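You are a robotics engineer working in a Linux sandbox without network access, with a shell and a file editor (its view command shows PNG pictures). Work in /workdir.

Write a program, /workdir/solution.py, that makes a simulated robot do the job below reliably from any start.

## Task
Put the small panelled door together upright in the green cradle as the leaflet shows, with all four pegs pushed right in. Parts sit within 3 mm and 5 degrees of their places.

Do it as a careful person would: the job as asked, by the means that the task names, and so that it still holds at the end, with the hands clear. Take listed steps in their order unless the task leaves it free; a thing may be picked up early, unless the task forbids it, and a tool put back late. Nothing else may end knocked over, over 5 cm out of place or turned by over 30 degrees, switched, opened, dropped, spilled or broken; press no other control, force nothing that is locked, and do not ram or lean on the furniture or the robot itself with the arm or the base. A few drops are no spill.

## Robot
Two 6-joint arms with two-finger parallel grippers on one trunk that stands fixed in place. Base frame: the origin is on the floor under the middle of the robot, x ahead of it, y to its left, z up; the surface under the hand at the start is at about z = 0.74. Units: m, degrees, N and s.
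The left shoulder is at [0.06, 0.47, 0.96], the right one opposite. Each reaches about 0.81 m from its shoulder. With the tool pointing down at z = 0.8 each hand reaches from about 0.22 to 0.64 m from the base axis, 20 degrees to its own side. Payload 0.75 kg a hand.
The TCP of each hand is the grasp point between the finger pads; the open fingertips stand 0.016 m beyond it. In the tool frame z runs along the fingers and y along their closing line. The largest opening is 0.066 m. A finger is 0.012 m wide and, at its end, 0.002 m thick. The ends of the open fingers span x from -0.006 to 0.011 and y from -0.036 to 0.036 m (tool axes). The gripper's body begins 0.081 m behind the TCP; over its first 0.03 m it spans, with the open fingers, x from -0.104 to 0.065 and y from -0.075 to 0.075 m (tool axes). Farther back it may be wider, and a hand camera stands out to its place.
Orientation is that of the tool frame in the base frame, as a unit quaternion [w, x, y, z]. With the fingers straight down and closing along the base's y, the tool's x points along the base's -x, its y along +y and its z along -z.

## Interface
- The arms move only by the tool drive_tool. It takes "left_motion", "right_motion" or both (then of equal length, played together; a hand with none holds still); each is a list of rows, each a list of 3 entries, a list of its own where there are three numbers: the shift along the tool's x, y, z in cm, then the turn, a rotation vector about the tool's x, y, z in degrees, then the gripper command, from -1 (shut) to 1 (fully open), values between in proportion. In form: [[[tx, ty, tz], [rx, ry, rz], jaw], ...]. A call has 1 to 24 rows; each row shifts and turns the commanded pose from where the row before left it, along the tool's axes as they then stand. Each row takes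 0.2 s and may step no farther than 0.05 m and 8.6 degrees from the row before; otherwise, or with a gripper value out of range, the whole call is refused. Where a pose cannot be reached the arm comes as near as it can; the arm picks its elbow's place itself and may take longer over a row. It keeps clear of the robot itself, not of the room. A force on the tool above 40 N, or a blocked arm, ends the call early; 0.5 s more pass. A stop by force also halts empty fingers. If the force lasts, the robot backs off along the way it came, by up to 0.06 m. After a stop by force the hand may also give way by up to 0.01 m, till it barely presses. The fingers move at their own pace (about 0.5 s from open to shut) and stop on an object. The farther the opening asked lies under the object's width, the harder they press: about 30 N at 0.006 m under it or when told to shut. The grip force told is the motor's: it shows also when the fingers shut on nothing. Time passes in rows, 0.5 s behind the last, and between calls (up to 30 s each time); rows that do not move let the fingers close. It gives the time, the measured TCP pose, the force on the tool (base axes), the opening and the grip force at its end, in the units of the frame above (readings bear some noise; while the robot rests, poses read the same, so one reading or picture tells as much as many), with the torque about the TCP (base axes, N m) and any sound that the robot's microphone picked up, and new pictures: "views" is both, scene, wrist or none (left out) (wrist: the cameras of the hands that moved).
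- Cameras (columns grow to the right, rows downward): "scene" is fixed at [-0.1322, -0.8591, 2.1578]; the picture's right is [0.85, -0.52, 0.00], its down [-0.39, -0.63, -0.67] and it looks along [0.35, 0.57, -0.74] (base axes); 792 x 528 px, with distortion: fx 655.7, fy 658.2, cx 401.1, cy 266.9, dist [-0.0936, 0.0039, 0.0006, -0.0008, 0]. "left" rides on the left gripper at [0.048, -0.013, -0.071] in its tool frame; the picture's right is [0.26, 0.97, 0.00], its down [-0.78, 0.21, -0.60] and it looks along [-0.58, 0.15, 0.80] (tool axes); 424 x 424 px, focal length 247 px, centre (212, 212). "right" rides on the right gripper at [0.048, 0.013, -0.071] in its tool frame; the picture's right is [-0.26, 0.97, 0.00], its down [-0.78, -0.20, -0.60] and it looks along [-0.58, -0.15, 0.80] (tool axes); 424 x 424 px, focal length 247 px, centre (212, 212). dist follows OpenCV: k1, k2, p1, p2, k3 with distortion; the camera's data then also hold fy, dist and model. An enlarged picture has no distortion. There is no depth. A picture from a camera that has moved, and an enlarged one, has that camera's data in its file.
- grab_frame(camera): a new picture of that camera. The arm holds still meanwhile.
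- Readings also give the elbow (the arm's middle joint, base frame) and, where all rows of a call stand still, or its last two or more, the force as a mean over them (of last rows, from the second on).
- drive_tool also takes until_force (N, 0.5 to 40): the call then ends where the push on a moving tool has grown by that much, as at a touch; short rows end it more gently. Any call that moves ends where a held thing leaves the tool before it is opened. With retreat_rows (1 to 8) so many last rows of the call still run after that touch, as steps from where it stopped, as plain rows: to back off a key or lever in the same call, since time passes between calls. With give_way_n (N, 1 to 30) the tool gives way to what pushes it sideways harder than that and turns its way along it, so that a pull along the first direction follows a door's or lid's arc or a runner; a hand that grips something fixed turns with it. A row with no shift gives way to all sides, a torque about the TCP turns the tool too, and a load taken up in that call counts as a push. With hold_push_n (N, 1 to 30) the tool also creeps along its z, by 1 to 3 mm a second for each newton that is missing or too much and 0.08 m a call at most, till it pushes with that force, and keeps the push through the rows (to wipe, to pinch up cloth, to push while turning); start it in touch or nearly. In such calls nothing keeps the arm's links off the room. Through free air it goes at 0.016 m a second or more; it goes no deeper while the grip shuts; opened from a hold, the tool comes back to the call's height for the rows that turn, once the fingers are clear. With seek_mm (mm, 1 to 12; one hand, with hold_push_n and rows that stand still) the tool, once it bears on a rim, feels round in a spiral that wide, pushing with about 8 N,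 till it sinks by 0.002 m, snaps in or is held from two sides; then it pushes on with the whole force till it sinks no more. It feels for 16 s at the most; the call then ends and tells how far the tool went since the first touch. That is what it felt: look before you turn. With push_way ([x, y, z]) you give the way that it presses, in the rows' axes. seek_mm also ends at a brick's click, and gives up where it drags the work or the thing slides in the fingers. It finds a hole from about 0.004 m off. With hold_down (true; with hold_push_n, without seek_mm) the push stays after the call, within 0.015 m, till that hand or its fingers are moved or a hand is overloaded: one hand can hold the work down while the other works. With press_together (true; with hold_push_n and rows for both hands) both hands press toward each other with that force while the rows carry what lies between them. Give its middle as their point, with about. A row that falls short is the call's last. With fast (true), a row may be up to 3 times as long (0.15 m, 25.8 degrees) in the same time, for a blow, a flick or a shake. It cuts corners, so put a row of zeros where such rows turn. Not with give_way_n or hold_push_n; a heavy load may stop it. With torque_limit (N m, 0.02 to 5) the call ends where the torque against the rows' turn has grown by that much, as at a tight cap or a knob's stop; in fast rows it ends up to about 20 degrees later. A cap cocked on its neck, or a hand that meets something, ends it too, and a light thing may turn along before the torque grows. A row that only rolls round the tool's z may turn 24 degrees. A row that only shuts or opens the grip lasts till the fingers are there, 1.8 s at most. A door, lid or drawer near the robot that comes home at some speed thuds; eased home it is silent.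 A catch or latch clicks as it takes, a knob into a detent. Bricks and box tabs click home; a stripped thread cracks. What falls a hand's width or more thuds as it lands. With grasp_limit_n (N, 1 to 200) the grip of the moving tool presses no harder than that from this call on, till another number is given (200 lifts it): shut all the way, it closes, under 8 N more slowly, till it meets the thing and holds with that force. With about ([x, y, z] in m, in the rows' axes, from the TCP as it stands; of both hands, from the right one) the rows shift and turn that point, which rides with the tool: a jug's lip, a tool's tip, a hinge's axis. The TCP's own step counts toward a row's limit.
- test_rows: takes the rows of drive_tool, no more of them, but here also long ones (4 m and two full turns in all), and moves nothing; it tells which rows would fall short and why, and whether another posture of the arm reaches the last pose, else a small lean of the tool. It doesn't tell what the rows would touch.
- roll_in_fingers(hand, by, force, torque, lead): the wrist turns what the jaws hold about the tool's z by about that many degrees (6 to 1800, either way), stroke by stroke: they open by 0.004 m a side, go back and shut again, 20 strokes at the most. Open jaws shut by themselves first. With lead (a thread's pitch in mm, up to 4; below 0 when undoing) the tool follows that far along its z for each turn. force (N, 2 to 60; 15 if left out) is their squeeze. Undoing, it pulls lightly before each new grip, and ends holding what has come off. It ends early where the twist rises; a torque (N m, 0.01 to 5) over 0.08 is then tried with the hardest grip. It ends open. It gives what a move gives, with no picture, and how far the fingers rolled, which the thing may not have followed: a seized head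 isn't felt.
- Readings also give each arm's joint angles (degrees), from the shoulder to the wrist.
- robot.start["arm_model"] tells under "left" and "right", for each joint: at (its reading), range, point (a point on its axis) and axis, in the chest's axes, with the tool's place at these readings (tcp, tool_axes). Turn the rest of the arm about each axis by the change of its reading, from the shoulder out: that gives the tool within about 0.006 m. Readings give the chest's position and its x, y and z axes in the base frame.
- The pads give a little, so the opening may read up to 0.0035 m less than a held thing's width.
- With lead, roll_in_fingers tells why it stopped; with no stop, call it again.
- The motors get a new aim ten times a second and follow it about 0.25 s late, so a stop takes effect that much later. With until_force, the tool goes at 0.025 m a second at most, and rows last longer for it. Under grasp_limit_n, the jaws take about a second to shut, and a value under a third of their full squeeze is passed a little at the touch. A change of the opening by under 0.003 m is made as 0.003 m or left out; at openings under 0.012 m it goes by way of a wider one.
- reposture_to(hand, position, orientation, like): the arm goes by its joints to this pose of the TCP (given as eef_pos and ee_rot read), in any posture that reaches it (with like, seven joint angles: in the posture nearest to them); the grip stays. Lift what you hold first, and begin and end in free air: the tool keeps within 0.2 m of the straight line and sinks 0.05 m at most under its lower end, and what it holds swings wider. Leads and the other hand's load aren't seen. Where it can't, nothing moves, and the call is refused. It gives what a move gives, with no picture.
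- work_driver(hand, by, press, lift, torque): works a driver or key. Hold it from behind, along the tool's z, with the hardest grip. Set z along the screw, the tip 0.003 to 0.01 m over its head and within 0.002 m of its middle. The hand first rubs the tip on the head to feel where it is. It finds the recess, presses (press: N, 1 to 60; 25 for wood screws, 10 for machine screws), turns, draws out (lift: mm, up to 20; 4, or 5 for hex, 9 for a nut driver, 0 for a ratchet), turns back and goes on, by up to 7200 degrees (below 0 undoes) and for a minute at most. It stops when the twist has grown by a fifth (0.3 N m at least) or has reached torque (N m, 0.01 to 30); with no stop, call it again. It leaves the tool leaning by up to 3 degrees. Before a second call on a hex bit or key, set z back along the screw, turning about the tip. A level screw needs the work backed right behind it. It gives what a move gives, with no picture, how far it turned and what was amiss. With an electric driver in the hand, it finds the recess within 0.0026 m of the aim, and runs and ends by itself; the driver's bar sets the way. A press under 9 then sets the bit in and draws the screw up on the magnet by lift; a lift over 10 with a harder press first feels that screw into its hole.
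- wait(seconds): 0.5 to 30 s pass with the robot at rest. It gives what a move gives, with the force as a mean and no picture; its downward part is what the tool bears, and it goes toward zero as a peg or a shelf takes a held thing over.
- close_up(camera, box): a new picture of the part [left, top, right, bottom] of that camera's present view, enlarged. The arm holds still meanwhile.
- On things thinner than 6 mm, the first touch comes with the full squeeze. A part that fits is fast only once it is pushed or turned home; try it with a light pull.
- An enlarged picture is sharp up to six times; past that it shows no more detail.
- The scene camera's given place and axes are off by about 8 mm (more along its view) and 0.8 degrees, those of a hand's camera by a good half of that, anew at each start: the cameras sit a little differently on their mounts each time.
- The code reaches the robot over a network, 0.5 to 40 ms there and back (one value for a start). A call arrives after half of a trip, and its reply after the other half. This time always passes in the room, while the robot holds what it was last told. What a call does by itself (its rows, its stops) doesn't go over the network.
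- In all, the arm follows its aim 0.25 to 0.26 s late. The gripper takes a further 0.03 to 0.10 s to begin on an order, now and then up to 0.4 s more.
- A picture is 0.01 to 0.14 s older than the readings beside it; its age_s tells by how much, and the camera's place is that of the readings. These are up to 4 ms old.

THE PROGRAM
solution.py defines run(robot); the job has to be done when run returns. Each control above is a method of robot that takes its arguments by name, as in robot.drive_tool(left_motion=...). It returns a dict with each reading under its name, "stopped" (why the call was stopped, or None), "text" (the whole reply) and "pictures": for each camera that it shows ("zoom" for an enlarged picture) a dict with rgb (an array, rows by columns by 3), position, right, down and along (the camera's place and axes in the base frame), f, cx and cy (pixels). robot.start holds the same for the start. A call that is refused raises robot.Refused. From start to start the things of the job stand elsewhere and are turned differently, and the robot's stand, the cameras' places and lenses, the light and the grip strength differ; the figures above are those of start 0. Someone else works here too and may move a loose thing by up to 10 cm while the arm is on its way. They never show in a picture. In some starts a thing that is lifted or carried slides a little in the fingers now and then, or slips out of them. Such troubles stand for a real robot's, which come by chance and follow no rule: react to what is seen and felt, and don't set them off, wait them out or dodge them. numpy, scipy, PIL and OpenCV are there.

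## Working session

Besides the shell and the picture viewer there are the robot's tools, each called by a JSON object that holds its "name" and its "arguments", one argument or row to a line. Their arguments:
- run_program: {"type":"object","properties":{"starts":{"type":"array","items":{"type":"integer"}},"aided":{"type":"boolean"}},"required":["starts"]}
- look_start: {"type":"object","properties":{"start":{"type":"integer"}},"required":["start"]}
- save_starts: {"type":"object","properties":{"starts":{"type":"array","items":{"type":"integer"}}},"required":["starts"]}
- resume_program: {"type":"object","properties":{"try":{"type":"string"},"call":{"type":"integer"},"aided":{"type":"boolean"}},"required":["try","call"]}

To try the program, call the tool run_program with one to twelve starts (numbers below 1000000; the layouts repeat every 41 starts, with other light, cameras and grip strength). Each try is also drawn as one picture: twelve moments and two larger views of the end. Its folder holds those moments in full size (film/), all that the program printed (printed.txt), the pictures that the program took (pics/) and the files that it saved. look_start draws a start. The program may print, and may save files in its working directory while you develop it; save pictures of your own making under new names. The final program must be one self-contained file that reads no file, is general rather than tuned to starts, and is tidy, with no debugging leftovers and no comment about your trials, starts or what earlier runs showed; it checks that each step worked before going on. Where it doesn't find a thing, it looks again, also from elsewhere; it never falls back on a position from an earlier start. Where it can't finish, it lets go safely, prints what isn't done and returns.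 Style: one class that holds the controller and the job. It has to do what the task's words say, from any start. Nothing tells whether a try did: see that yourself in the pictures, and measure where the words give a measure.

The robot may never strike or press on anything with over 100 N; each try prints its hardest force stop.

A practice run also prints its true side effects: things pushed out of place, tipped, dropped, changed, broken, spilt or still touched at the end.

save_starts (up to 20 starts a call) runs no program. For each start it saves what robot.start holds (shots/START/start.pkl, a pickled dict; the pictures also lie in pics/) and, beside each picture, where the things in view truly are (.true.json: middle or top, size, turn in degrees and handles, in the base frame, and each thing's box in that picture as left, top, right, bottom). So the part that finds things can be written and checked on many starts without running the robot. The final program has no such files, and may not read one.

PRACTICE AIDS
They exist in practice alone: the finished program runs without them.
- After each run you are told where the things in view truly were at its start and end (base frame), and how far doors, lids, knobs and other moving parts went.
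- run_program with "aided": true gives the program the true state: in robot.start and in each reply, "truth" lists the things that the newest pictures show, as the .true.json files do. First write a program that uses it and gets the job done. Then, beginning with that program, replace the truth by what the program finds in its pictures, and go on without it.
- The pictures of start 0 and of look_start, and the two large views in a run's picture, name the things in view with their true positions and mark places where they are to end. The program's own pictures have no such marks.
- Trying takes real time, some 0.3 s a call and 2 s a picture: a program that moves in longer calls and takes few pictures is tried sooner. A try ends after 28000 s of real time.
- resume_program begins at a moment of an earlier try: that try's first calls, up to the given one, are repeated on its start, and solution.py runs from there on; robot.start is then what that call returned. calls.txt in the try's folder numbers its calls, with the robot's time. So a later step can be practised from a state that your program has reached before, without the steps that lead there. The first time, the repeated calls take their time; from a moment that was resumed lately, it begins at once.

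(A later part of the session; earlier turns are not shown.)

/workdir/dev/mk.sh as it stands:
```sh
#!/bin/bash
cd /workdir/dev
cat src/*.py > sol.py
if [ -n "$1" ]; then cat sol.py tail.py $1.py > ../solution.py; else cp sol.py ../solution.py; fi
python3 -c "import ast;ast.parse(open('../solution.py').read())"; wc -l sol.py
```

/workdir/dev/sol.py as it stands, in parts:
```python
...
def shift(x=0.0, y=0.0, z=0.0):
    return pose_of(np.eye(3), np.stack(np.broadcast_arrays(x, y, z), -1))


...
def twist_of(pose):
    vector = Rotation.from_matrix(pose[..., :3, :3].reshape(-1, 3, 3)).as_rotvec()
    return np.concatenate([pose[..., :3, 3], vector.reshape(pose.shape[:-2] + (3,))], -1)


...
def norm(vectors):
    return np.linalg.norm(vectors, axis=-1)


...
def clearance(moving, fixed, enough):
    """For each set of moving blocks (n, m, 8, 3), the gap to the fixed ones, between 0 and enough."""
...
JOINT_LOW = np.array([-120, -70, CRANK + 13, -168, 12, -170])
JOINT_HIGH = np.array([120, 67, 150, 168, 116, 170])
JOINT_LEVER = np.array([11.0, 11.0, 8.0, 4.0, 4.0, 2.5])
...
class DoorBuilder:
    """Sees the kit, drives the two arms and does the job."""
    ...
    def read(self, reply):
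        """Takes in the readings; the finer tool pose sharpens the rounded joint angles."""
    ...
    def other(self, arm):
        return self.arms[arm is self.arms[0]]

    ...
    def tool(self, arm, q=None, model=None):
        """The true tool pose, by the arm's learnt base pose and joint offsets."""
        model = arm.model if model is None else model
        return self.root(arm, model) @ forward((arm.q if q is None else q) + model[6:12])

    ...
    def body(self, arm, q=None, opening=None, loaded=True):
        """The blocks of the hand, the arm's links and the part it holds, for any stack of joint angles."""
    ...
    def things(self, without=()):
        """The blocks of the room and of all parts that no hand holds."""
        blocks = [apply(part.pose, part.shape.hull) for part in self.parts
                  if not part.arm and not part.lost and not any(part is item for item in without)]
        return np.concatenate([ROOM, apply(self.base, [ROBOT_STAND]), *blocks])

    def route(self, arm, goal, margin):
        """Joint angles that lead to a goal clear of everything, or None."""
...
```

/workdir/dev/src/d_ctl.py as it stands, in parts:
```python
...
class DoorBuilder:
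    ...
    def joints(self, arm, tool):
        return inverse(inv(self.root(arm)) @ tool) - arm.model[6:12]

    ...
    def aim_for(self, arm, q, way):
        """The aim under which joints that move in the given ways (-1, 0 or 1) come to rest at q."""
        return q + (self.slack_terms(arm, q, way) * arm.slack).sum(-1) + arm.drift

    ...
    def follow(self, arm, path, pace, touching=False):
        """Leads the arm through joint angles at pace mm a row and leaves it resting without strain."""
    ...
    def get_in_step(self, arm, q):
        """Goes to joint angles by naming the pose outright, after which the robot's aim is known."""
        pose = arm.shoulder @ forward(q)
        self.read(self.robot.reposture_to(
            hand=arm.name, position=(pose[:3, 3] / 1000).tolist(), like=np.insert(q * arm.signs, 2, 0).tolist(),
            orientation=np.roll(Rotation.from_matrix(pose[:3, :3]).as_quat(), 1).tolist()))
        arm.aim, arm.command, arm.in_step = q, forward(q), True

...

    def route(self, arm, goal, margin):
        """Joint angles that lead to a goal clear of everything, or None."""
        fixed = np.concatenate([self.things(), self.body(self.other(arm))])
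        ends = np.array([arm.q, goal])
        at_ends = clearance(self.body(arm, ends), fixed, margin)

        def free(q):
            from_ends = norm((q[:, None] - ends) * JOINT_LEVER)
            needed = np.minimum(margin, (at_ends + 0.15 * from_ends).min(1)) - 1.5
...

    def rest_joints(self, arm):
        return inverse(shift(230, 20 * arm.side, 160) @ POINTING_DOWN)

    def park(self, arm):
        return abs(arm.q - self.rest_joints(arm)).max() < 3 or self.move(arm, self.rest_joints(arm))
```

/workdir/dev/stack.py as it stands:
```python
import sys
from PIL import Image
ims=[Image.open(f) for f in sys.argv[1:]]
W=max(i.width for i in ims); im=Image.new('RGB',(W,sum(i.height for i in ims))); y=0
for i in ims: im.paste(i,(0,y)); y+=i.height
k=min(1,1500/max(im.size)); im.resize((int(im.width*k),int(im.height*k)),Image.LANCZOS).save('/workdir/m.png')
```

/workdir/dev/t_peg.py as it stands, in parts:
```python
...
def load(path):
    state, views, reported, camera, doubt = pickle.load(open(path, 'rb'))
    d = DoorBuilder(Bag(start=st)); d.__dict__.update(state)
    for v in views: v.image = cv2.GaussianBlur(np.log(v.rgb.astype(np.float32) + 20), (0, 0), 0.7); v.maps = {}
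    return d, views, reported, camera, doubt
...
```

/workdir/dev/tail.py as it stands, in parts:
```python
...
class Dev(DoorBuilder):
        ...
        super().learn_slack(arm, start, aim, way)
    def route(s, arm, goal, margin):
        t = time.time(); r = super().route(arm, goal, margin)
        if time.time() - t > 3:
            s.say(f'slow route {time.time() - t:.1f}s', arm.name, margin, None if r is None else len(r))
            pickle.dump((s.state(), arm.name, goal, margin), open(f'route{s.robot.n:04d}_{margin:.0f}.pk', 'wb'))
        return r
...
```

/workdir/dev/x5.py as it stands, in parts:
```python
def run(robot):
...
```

{"name": "resume_program", "arguments": {
  "try": "017_start0",
  "call": 289,
  "aided": true
}}

```text
start 0: the program ran to its end; ended at 1038 s after 122 calls; force stops 0; side effects: none; picture: runs/018_start0/film.png
truly, at the start (base frame, m): wide bottom rail middle [0.42, 0.02, 0.781], turned -90.0 degrees; narrow top rail middle [0.355, 0.02, 0.777], turned -90.0 degrees; oak stile middle [0.56, 0.37, 0.864], turned -90.0 degrees; oak stile middle [0.56, 0.295, 0.864], turned -90.0 degrees; oak muntin middle [0.56, 0.225, 0.832], turned -90.0 degrees; walnut panel middle [0.49, -0.205, 0.833], turned -90.0 degrees; maple panel middle [0.49, -0.295, 0.833], turned -90.0 degrees; maple panel middle [0.57, -0.205, 0.833], turned -90.0 degrees; walnut panel middle [0.57, -0.295, 0.833], turned -90.0 degrees; walnut peg middle [0.43, 0.355, 0.775], turned -90.0 degrees; walnut peg middle [0.43, 0.305, 0.775], turned -90.0 degrees; walnut peg middle [0.43, 0.255, 0.775], turned -90.0 degrees; walnut peg middle [0.43, 0.205, 0.775], turned -90.0 degrees; door cradle middle [0.52, 0.02, 0.797], turned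 -90.0 degrees; panelled door kit board middle [0.47, 0.02, 0.767], turned -90.0 degrees
truly, at the end (base frame, m): wide bottom rail middle [0.521, 0.02, 0.817], turned -90.0 degrees; narrow top rail middle [0.355, 0.02, 0.777], turned -90.0 degrees; oak stile middle [0.52, -0.088, 0.9], turned -90.0 degrees; oak stile middle [0.521, 0.127, 0.9], turned -90.0 degrees; oak muntin middle [0.52, 0.019, 0.904], turned -91.0 degrees; walnut panel middle [0.514, -0.047, 0.904], turned -90.0 degrees; maple panel middle [0.49, -0.295, 0.833], turned -90.0 degrees; maple panel middle [0.57, -0.205, 0.833], turned -90.0 degrees; walnut panel middle [0.521, 0.095, 0.904], turned -90.0 degrees; walnut peg middle [0.513, 0.127, 0.817], turned -109.0 degrees; walnut peg middle [0.513, -0.087, 0.817], turned 89.0 degrees; door cradle middle [0.521, 0.02, 0.797], turned -90.0 degrees; panelled door kit board middle [0.47, 0.02, 0.767], turned -90.0 degrees; panelled door leaflet middle [0.817, 0.009, 0.873], turned -88.0 degrees
 left True q=0.81 dt=0.7 cam [ 0.67  0.22 -0.23  0.02  0.08 -0.  ] weak {} 
        focus 0.94 [-0.58  0.15 -0.78 -0.15  0.05  0.17] sd [0.99 0.63 0.35 0.32 0.57 0.79]
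[373 t=955 r=175] take left panel True support 0.9402985074626866 opening 44.0 [-0.06 -0.    0.62  0.    0.13  0.  ]
[386 t=991 r=204] look right True q=0.78 dt=3.7 cam [ 0.02 -0.33 -0.19  0.1   0.09 -0.12] weak {'stile4': 0.19, 'stile5': 0.45, 'panel7': 0.33} 
        focus 0.96 [ 0.28  2.26  1.51  0.61 -0.28 -0.3 ] sd [0.87 0.86 0.34 0.34 0.36 0.44]
[390 t=997 r=211] look right True q=0.77 dt=3.1 cam [-0.31 -0.27 -0.05  0.07  0.1  -0.09] weak {'stile4': 0.29, 'stile5': 0.45, 'panel7': 0.0} 
        focus 0.96 [ 0.02  0.17 -0.06 -0.01 -0.02 -0.02] sd [0.73 0.72 0.33 0.29 0.3  0.36]
[392 t=1003 r=214]     hover [-0.48 -0.31  2.2  -0.11  0.21 -0.1 ] F [ 0.8 -1.8 -0.1] w 44.0
[393 t=1005 r=216]     press [ 0.26 -0.22 -3.27  0.02  0.17  0.04] F [ 1.4 -0.5  2.2] w 44.0
[395 t=1009 r=220]     lean [ 0.14 -0.23  0.91  0.09 -0.07 -0.12] F [ 0.  -0.7  0.8] w 44.0
[397 t=1009 r=223] look right True q=0.82 dt=2.9 cam [-0.66  0.21  0.48  0.3   0.18 -0.15] weak {'panel7': 0.07} 
        focus 0.96 [ 0.11 -0.02 -0.02 -0.02 -0.02 -0.01] sd [0.69 0.68 0.33 0.27 0.28 0.33]
[399 t=1018 r=232]     lean [-0.49  0.02 -0.11  0.13 -0.18 -0.15] F [ 0.8 -1.5  0.1] w 44.0
[401 t=1018 r=235] look right True q=0.78 dt=2.8 cam [-0.14 -0.22 -0.13  0.05  0.06 -0.09] weak {'stile4': 0.3, 'stile5': 0.46, 'panel7': 0.07} 
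        focus 0.95 [ 0.42 -0.17 -0.05 -0.03 -0.06 -0.03] sd [0.69 0.67 0.43 0.26 0.27 0.31]
[402 t=1023 r=239]     lean [ 0.14  0.3   0.45 -0.08 -0.02 -0.08] F [-1.4  1.1  0. ] w 44.0
[404 t=1023 r=242] look right True q=0.79 dt=2.9 cam [ 0.07 -0.12 -0.02  0.04  0.03 -0.09] weak {'stile4': 0.21, 'stile5': 0.46, 'panel7': 0.11} 
        focus 0.91 [ 0.03  0.08 -0.01  0.   -0.01  0.01] sd [0.67 0.67 0.44 0.25 0.26 0.29]
[408 t=1031 r=251] look right True q=0.78 dt=2.9 cam [ 0.05 -0.21  0.1  -0.01  0.02 -0.04] weak {'stile4': 0.19, 'stile5': 0.35, 'panel7': 0.29} 
        focus 0.97 [-0.01 -0.01  0.   -0.   -0.   -0.01] sd [0.4  0.39 0.15 0.12 0.09 0.29]
[408 t=1031 r=251] STEP 7 True panel true [  1.  75. 145.] yaw -90.0 tilt 90 est-true [-0.94  0.67 -1.05] rot [-0.   -0.   -0.08]
[409 t=1034 r=252] CHECKPOINT 7
[409 t=1034 r=255] NO PLAN panel
[409 t=1034 r=255] STEP 8 False panel true [ -30. -315.   74.] yaw -90.0 tilt 90 est-true [ 0.09 -0.3  -0.99] rot [0.1  0.3  0.03]
[410 t=1038 r=256] CHECKPOINT fail
```

```bash
cd /workdir; cat runs/018_start0/printed.txt | cut -c1-220 | head -42; ls runs/018_start0
```

```text
[289 t=727 r=1] plan panel cost 6.3 lift 0.0 dt=0.8 [('right', np.float64(44.7), array([  3.,   0., 143.]), array([ 0.97,  0.  , -0.26]))] None
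[295 t=748 r=12] look right True q=0.84 dt=1.0 cam [ 0.51  0.04 -0.53  0.1   0.   -0.07] weak {} 
        focus 0.98 [-0.02  0.02 -0.03 -0.02  0.02 -0.04] sd [0.2  0.2  0.07 0.1  0.1  0.22]
[300 t=760 r=17] take right panel True support 0.9846153846153847 opening 44.0 [ 0.54 -0.    0.23  0.    0.16 -0.  ]
[314 t=796 r=44] look left True q=0.86 dt=2.7 cam [ 0.35  0.28 -0.67  0.02 -0.14 -0.04] weak {} 
        focus 0.94 [ 0.64 -0.08 -0.16 -0.1  -0.12  0.18] sd [0.86 1.   0.36 0.35 0.34 0.39]
[318 t=802 r=49] look left True q=0.88 dt=1.3 cam [ 0.29  0.09 -0.52 -0.   -0.1  -0.02] weak {} 
        focus 1.0 [-0.15  0.23  0.01  0.04  0.05  0.11] sd [0.72 0.84 0.34 0.29 0.27 0.32]
[321 t=808 r=52]     hover [ 0.24 -0.1   3.15  0.06 -0.17 -0.07] F [ 0.8  0.9 -0.3] w 44.0
[322 t=810 r=54]     press [ 0.93  1.19 -1.02  0.17 -0.26  0.08] F [ 0.1 -1.   2.1] w 44.0
[323 t=815 r=58]     sweep [ 0.63 -0.08 -3.99 -0.24 -0.18 -0.01] F [-2.5 -4.2  0.7] w 44.0
[325 t=818 r=62]     lean [ 0.64  0.23  0.9  -0.03 -0.19 -0.16] F [ 1.9  3.7 -0.1] w 44.0
[327 t=818 r=63] look left True q=0.83 dt=1.3 cam [ 0.31 -0.08 -0.51 -0.05 -0.07 -0.02] weak {} 
        focus 0.86 [-0.27  0.77  0.27  0.11  0.03  0.13] sd [0.53 0.61 0.23 0.27 0.26 0.25]
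[329 t=826 r=69]     lean [ 0.49 -0.16  0.65  0.   -0.11 -0.13] F [-2.7 -4.6 -0.4] w 44.0
[331 t=826 r=71] look left True q=0.86 dt=1.4 cam [ 0.44 -0.18 -0.41 -0.05 -0.09 -0.01] weak {'stile5': 0.32} 
        focus 0.96 [ 0.15  0.08 -0.01  0.04 -0.05  0.05] sd [0.56 0.63 0.34 0.27 0.25 0.24]
[335 t=835 r=81]     lean [-1.94  3.84  0.09  0.58  0.13  0.51] F [ 0.6  3.3 -1.5] w 44.0
[337 t=835 r=85] look left True q=0.81 dt=3.5 cam [ 0.77  0.14 -0.53 -0.05 -0.16  0.1 ] weak {'stile4': 0.29} 
        focus 0.96 [ 2.25  0.9   2.87  0.2  -1.17  0.33] sd [1.71 2.09 1.5  0.85 0.73 0.55]
[341 t=843 r=95] look left True q=0.89 dt=3.6 cam [-0.05  0.56  0.38  0.06  0.05 -0.03] weak {'stile5': 0.06} 
        focus 0.99 [ 3.28  5.79  1.37  0.53 -4.84 -0.68] sd [1.34 1.73 0.89 0.6  0.45 0.65]
[341 t=843 r=96] STEP 6 True panel true [ -6. -67. 145.] yaw -90.0 tilt 95 est-true [ 2.99 -3.33  0.06] rot [ 0.53 -4.84 -0.74]
[342 t=847 r=97] CHECKPOINT 6
[342 t=847 r=100] plan panel cost 11.3 lift 0.0 dt=3.0 [('right', np.float64(6.5), array([  0., -10.,  65.]), array([ 0.  ,  0.97, -0.26])), ('left', np.float64(44.7), array([  3.,   0., 143.]), array([ 0.92,  0.  , -0.3
[343 t=851 r=112] slow route 10.0s right 22 None
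[345 t=867 r=127] slow route 9.3s right 22 None
[353 t=899 r=139] look right True q=0.82 dt=0.7 cam [ 0.46  0.34  0.23  0.24 -0.11  0.02] weak {'bottom rail2': 0.12, 'panel9': 0.41} 
        focus 0.93 [-0.04  0.01  0.01 -0.02 -0.02 -0.11] sd [0.18 0.27 0.07 0.14 0.1  0.16]
[360 t=912 r=146] take right panel True support 0.9285714285714286 opening 6.0 [ 0.29 -0.   -0.15  0.    0.04 -0.  ]
[361 t=917 r=152] slow route 3.4s right 22 3
[368 t=943 r=169] look left True q=0.81 dt=0.7 cam [ 0.67  0.22 -0.23  0.02  0.08 -0.  ] weak {} 
        focus 0.94 [-0.58  0.15 -0.78 -0.15  0.05  0.17] sd [0.99 0.63 0.35 0.32 0.57 0.79]
[373 t=955 r=175] take left panel True support 0.9402985074626866 opening 44.0 [-0.06 -0.    0.62  0.    0.13  0.  ]
[386 t=991 r=204] look right True q=0.78 dt=3.7 cam [ 0.02 -0.33 -0.19  0.1   0.09 -0.12] weak {'stile4': 0.19, 'stile5': 0.45, 'panel7': 0.33} 
        focus 0.96 [ 0.28  2.26  1.51  0.61 -0.28 -0.3 ] sd [0.87 0.86 0.34 0.34 0.36 0.44]
[390 t=997 r=211] look right True q=0.77 dt=3.1 cam [-0.31 -0.27 -0.05  0.07  0.1  -0.09] weak {'stile4': 0.29, 'stile5': 0.45, 'panel7': 0.0} 
        focus 0.96 [ 0.02  0.17 -0.06 -0.01 -0.02 -0.02] sd [0.73 0.72 0.33 0.29 0.3  0.36]
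[392 t=1003 r=214]     hover [-0.48 -0.31  2.2  -0.11  0.21 -0.1 ] F [ 0.8 -1.8 -0.1] w 44.0
[393 t=1005 r=216]     press [ 0.26 -0.22 -3.27  0.02  0.17  0.04] F [ 1.4 -0.5  2.2] w 44.0
[395 t=1009 r=220]     lean [ 0.14 -0.23  0.91  0.09 -0.07 -0.12] F [ 0.  -0.7  0.8] w 44.0
[397 t=1009 r=223] look right True q=0.82 dt=2.9 cam [-0.66  0.21  0.48  0.3   0.18 -0.15] weak {'panel7': 0.07} 
L0295.jpg
L0314.jpg
L0318.jpg
L0327.jpg
L0331.jpg
L0337.jpg
L0341.jpg
L0353.jpg
L0368.jpg
L0386.jpg
L0390.jpg
L0397.jpg
L0401.jpg
L0404.jpg
L0408.jpg
calls.txt
ck_6.pk
ck_7.pk
ck_fail.pk
film
film.png
moves.pk
pics
printed.txt
route0343_22.pk
route0345_22.pk
route0361_22.pk
solution.py
```

View /workdir/runs/018_start0/film.png

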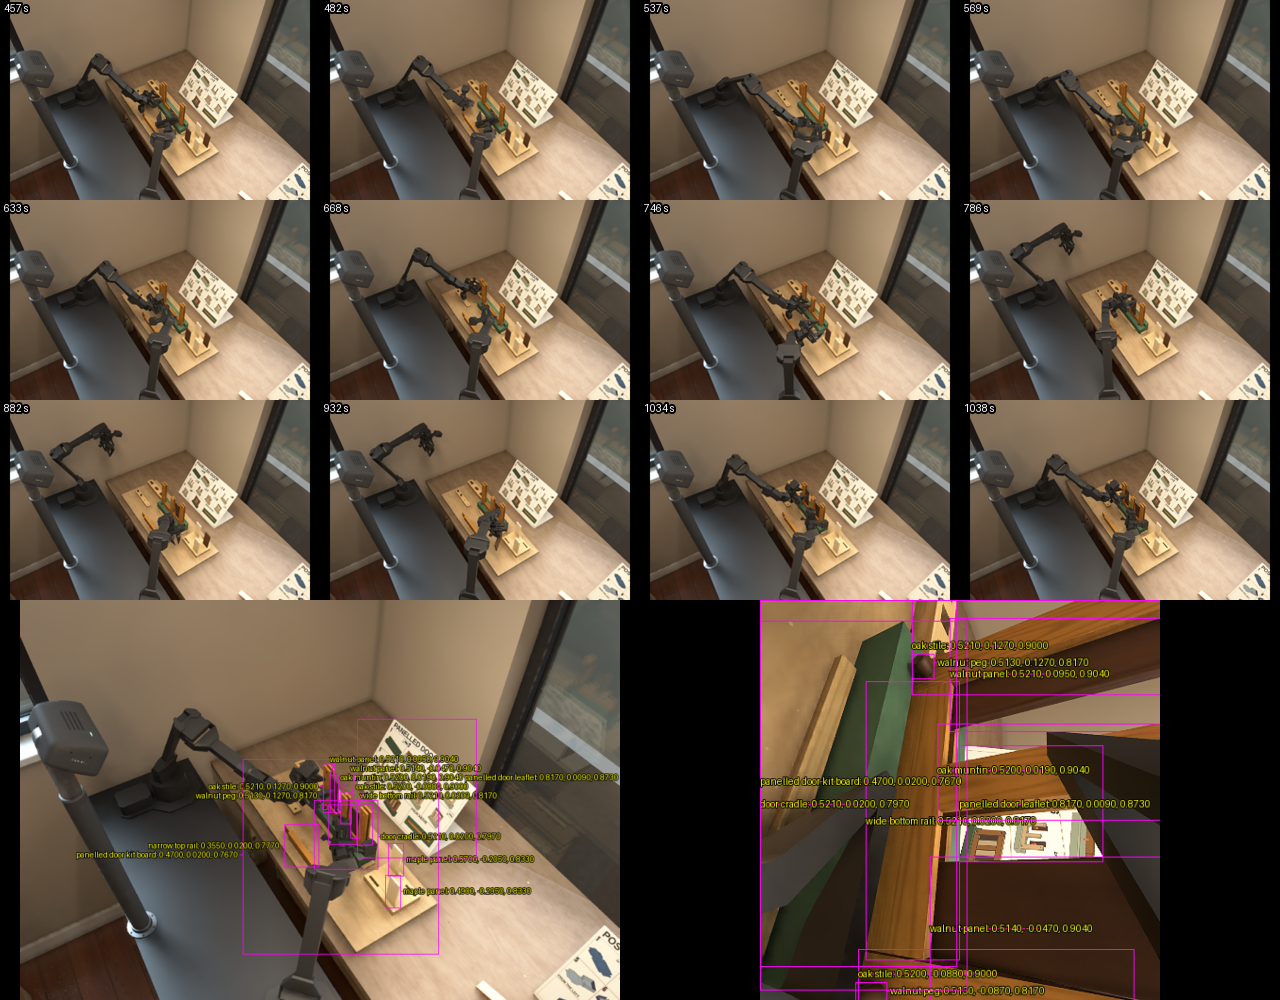

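```bash
cd /workdir; python3 dev/stack.py runs/018_start0/L0331.jpg runs/018_start0/L0337.jpg
```

```text
(no output)
```

View /workdir/m.png

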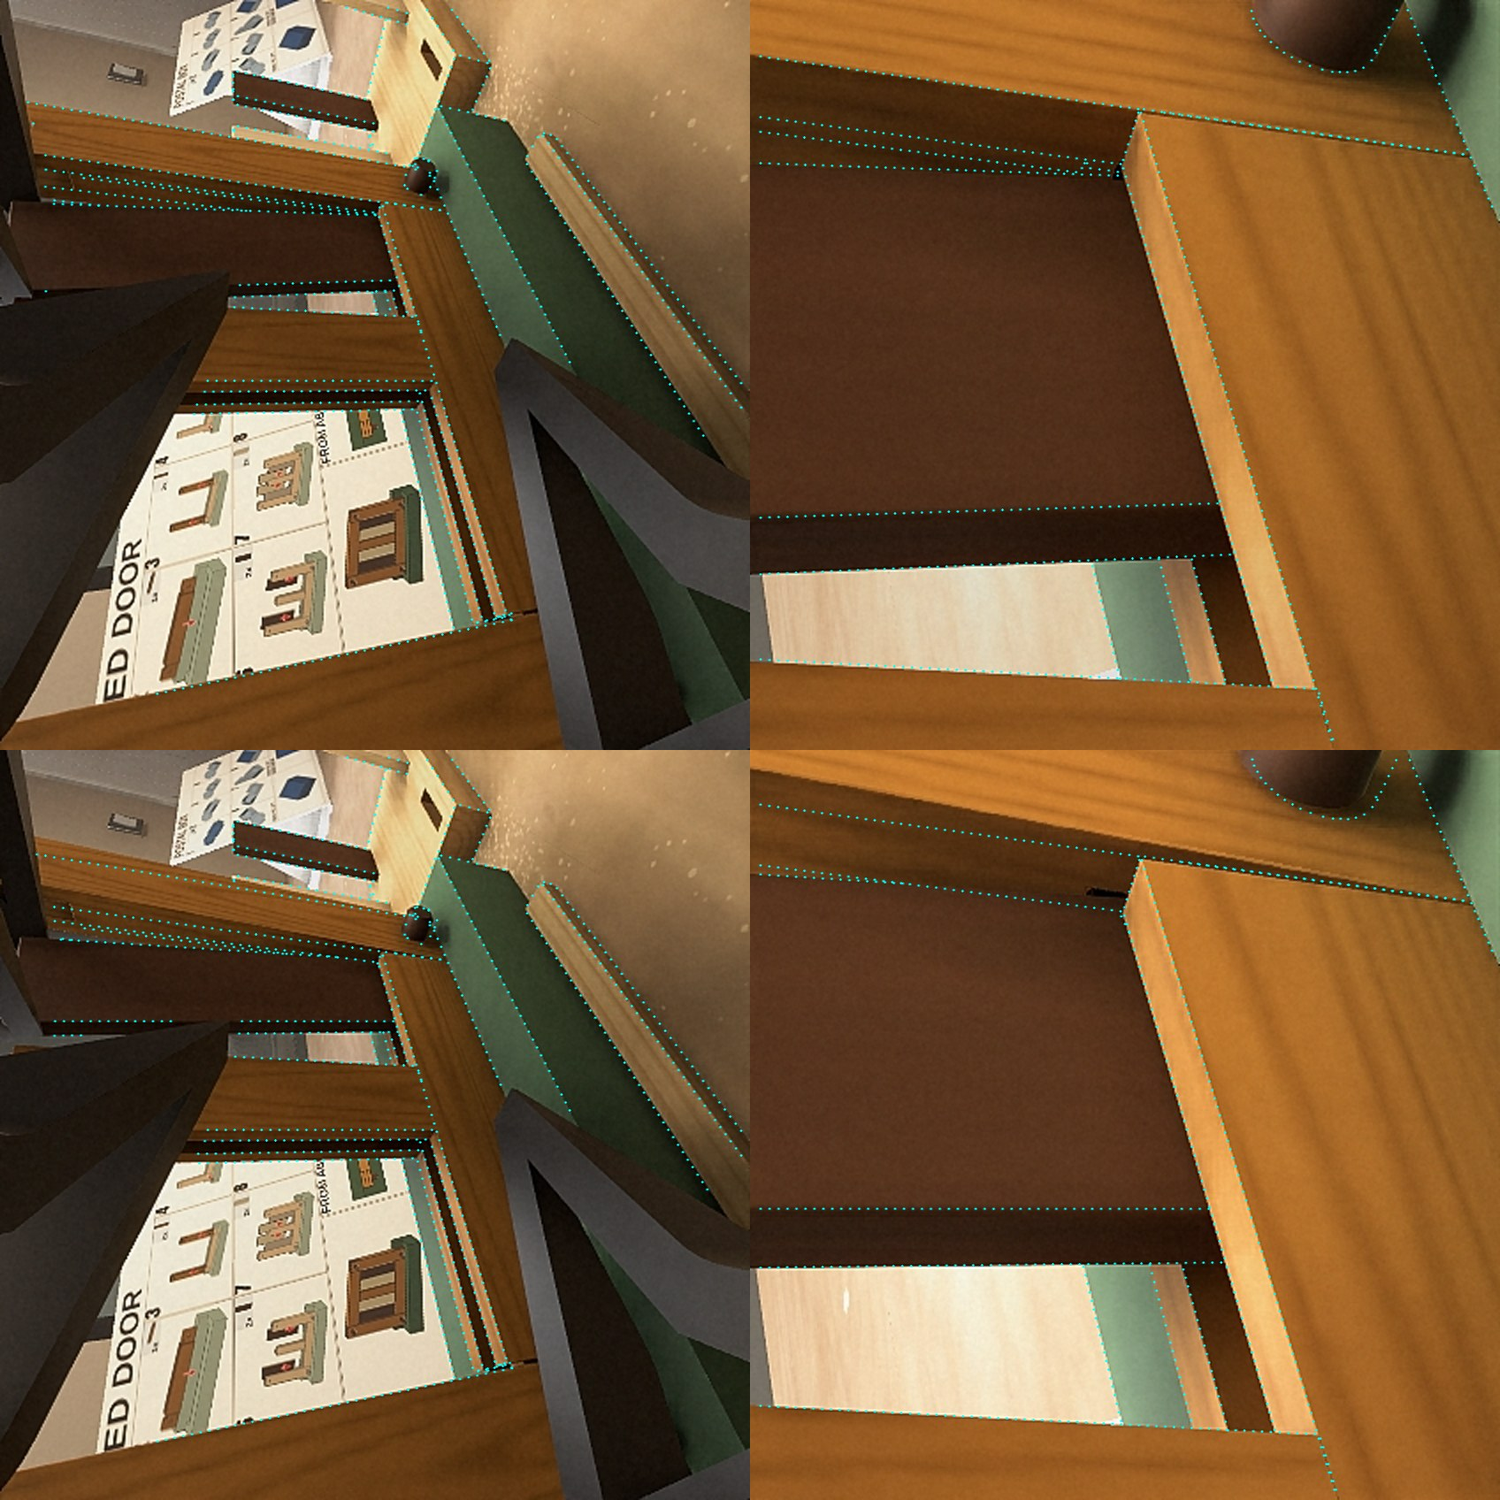

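```bash
cd /workdir/dev; cat > t_route.py <<'E'
import sys, glob, cProfile, pstats
exec(open('/workdir/dev/sol.py').read()); exec(open('/workdir/dev/tail.py').read())
for f in sorted(glob.glob('/workdir/runs/*/route*.pk')):
    st, name, goal, margin = pickle.load(open(f, 'rb'))
    d = DoorBuilder.__new__(DoorBuilder); d.__dict__.update(st); arm = d.arms[name == 'right']
    fixed = np.concatenate([d.things(), d.body(d.other(arm))])
    print(f, name, arm.q.round(), goal.round(), clearance(d.body(arm, np.array([arm.q, goal])), fixed, 22), twist_of(d.tool(arm))[:3].round(), twist_of(d.tool(arm, goal))[:3].round())
    for m in (22, 22, 11):
        t = time.time()
        if len(sys.argv) > 1 and m == 11:
            cProfile.run('r = d.route(arm, goal, m)', '/tmp/p'); pstats.Stats('/tmp/p').sort_stats('tottime').print_stats(8)
        else: r = d.route(arm, goal, m)
        print('   ', m, f'{time.time() - t:.1f}s', None if r is None else (len(r), norm(np.diff(np.vstack([arm.q, r]), axis=0) * JOINT_LEVER).sum().round()))
E
python3 t_route.py 1 2>&1 | cut -c1-200
```

```text
/workdir/runs/018_start0/route0343_22.pk right [ 65.  36.  80. -86.  61. -72.] [-8. 55. 75. 72. 84. 54.] [22.   16.09] [-50. -51. 227.] [  51. -376.   76.]
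    22 9.6s None
    22 8.1s None
Thu Dec 24 22:46:34 2026    /tmp/p

         26174 function calls in 0.341 seconds

   Ordered by: internal time
   List reduced from 136 to 8 due to restriction <8>

   ncalls  tottime  percall  cumtime  percall filename:lineno(function)
       32    0.071    0.002    0.259    0.008 <string>:105(clearance)
      861    0.047    0.000    0.047    0.000 {method 'reduce' of 'numpy.ufunc' objects}
       64    0.031    0.000    0.082    0.001 <string>:92(face_normals)
      192    0.025    0.000    0.039    0.000 <string>:101(<genexpr>)
      160    0.014    0.000    0.014    0.000 {built-in method numpy.ascontiguousarray}
      115    0.012    0.000    0.014    0.000 <string>:45(apply)
       96    0.008    0.000    0.023    0.000 <string>:78(unit)


    11 0.4s (4, np.float64(1414.0))
/workdir/runs/018_start0/route0345_22.pk right [ 65.  36.  80. -86.  61. -72.] [-8. 55. 75. 72. 84. 54.] [22.   16.09] [-50. -52. 228.] [  51. -376.   76.]
    22 7.9s None
    22 7.3s None
Thu Dec 24 22:46:50 2026    /tmp/p

         56846 function calls in 0.621 seconds

   Ordered by: internal time
   List reduced from 136 to 8 due to restriction <8>

   ncalls  tottime  percall  cumtime  percall filename:lineno(function)
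       71    0.120    0.002    0.459    0.006 <string>:105(clearance)
     1914    0.082    0.000    0.082    0.000 {method 'reduce' of 'numpy.ufunc' objects}
      142    0.054    0.000    0.149    0.001 <string>:92(face_normals)
      426    0.043    0.000    0.066    0.000 <string>:101(<genexpr>)
      355    0.023    0.000    0.023    0.000 {built-in method numpy.ascontiguousarray}
      232    0.022    0.000    0.026    0.000 <string>:45(apply)
      440    0.013    0.000    0.031    0.000 <string>:31(turn)


    11 0.6s (5, np.float64(1636.0))
/workdir/runs/018_start0/route0361_22.pk right [-4. 51. 77. 73. 82. 57.] [  79.    4.  114. -107.   47.  -38.] [12.06 22.  ] [  52. -341.  103.] [-213.  -51.  333.]
    22 1.9s (4, np.float64(1868.0))
    22 3.1s (4, np.float64(1886.0))
Thu Dec 24 22:46:57 2026    /tmp/p

         93972 function calls in 1.325 seconds

   Ordered by: internal time
   List reduced from 136 to 8 due to restriction <8>

   ncalls  tottime  percall  cumtime  percall filename:lineno(function)
      117    0.329    0.003    0.960    0.008 <string>:105(clearance)
     3156    0.159    0.000    0.159    0.000 {method 'reduce' of 'numpy.ufunc' objects}
      234    0.086    0.000    0.258    0.001 <string>:92(face_normals)
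      486    0.075    0.000    0.083    0.000 <string>:45(apply)
      702    0.074    0.000    0.112    0.000 <string>:101(<genexpr>)
      585    0.046    0.000    0.046    0.000 {built-in method numpy.ascontiguousarray}
      117    0.034    0.000    0.034    0.000 {method 'nonzero' of 'numpy.ndarray' objects}


    11 1.3s (3, np.float64(1715.0))
```

```bash
cd /workdir/dev; python3 - <<'E'
s = open('src/d_ctl.py').read()
a = s.index('    def route(self'); b = s.index('    def rest_joints')
s = s[:a] + '''    def route(self, arm, goal, margin, count):
        """Joint angles that lead to a goal clear of everything, by way of some of count random places, or None."""
        fixed = np.concatenate([self.things(), self.body(self.other(arm))])
        ends = np.array([arm.q, goal])
        at_ends = clearance(self.body(arm, ends), fixed, margin)

        def free(q):
            from_ends = norm((q[:, None] - ends) * JOINT_LEVER)
            needed = np.minimum(margin, (at_ends + 0.08 * np.maximum(from_ends - 25, 0)).min(1)) - 1.5
            return clearance(self.body(arm, q), fixed, margin) >= np.maximum(needed, min(0.3, *at_ends))

        def passable(a, b):
            q = np.linspace(a, b, int(norm((a - b) * JOINT_LEVER) / 14) + 3)[1:-1]
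            return free(q[np.linspace(0, len(q) - 1, 7).astype(int)[1:-1]]).all() and free(q).all()

        if passable(*ends):
            return [goal]
        share = np.clip(self.random.uniform(-0.7, 1.7, (count, 1)), 0, 1)
        lengths = self.random.uniform(15, 220, (2, count)) * (self.random.random((2, count)) < [[0.8], [0.5]])
        offsets = self.random.uniform((-1, -0.6, -0.1), (0.2, 0.6, 1), (count, 3)).T * lengths[0]
        tools = shift(*offsets) @ self.tool(arm, arm.q + share * (goal - arm.q)) @ shift(z=-lengths[1] / 2)
        nodes = np.clip(self.joints(arm, tools), JOINT_LOW + [0, 0, 5, 0, 0, 0], JOINT_HIGH)
        nodes = np.vstack([ends, nodes[free(nodes)][:count // 3]])
        lengths = norm((nodes[:, None] - nodes) * JOINT_LEVER) + 20
        waiting, before, checks = [(0, 0, 0, -1)], {}, 0
        while waiting and checks < 1.5 * count:
            _, length, node, parent = heapq.heappop(waiting)
            if node in before:
                continue
            checks += 1
            if parent < 0 or passable(nodes[parent], nodes[node]):
                before[node] = parent
                if node == 1:
                    way = [1]
                    while before[way[0]]:
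                        way.insert(0, before[way[0]])
                    return nodes[way]
                for onward in set(range(len(nodes))) - set(before):
                    so_far = length + lengths[node, onward]
                    heapq.heappush(waiting, (so_far + 2 * lengths[onward, 1] + lengths[node, onward] ** 2 / 1500,
                                             so_far, onward, node))
        return None

    def move(self, arm, goal, give_way=True):
        """Takes the arm through free air to joint angles; tells whether it got there."""
        margin = 20 if len(arm.sightings) > 2 else 55
        if not arm.in_step:
            self.get_in_step(arm, self.aim_for(arm, arm.q, 0))
        other = self.other(arm)
        give_way = give_way and not other.part
        in_the_way = clearance(self.body(arm, goal[None]), self.body(other), margin)[0] < margin
        path = None if in_the_way and give_way else self.route(arm, goal, margin, 150)
        if path is None and give_way:
            self.park(other, False)
        for share, count in ((1, 150), (0.6, 200), (0.6, 700)):
            path = self.route(arm, goal, margin * share, count) if path is None else path
        return path is not None and all(self.follow(arm, [q], 20 if arm.part else 30) for q in path)

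''' + s[b:]
s = s.replace('''    def park(self, arm):
        return abs(arm.q - self.rest_joints(arm)).max() < 3 or self.move(arm, self.rest_joints(arm))''', '''    def park(self, arm, give_way=True):
        return abs(arm.q - self.rest_joints(arm)).max() < 3 or self.move(arm, self.rest_joints(arm), give_way)''')
open('src/d_ctl.py', 'w').write(s)
s = open('tail.py').read()
s = s.replace("def route(s, arm, goal, margin):", "def route(s, arm, goal, margin, count):").replace("super().route(arm, goal, margin)", "super().route(arm, goal, margin, count)")
open('tail.py', 'w').write(s)
s = open('t_route.py').read()
s = s.replace("(22, 22, 11)", "(20, 20, 20, 20, 12, 12)").replace("goal, m)", "goal, m, 150)")
open('t_route.py', 'w').write(s)
E
./mk.sh; python3 t_route.py
```

```text
1360 sol.py
/workdir/runs/018_start0/route0343_22.pk right [ 65.  36.  80. -86.  61. -72.] [-8. 55. 75. 72. 84. 54.] [22.   16.09] [-50. -51. 227.] [  51. -376.   76.]
    20 1.1s None
    20 0.8s None
    20 0.9s None
    20 0.8s None
    12 0.2s (3, np.float64(1453.0))
    12 0.6s (6, np.float64(1519.0))
/workdir/runs/018_start0/route0345_22.pk right [ 65.  36.  80. -86.  61. -72.] [-8. 55. 75. 72. 84. 54.] [22.   16.09] [-50. -52. 228.] [  51. -376.   76.]
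    20 0.7s None
    20 0.2s (5, np.float64(1608.0))
    20 0.8s None
    20 0.8s None
    12 0.3s (5, np.float64(1662.0))
    12 0.3s (7, np.float64(1583.0))
/workdir/runs/018_start0/route0361_22.pk right [-4. 51. 77. 73. 82. 57.] [  79.    4.  114. -107.   47.  -38.] [12.06 22.  ] [  52. -341.  103.] [-213.  -51.  333.]
    20 0.7s None
    20 0.7s None
    20 0.1s (3, np.float64(1423.0))
    20 0.6s (4, np.float64(1670.0))
    12 0.3s (4, np.float64(1529.0))
    12 0.3s (4, np.float64(1514.0))
```

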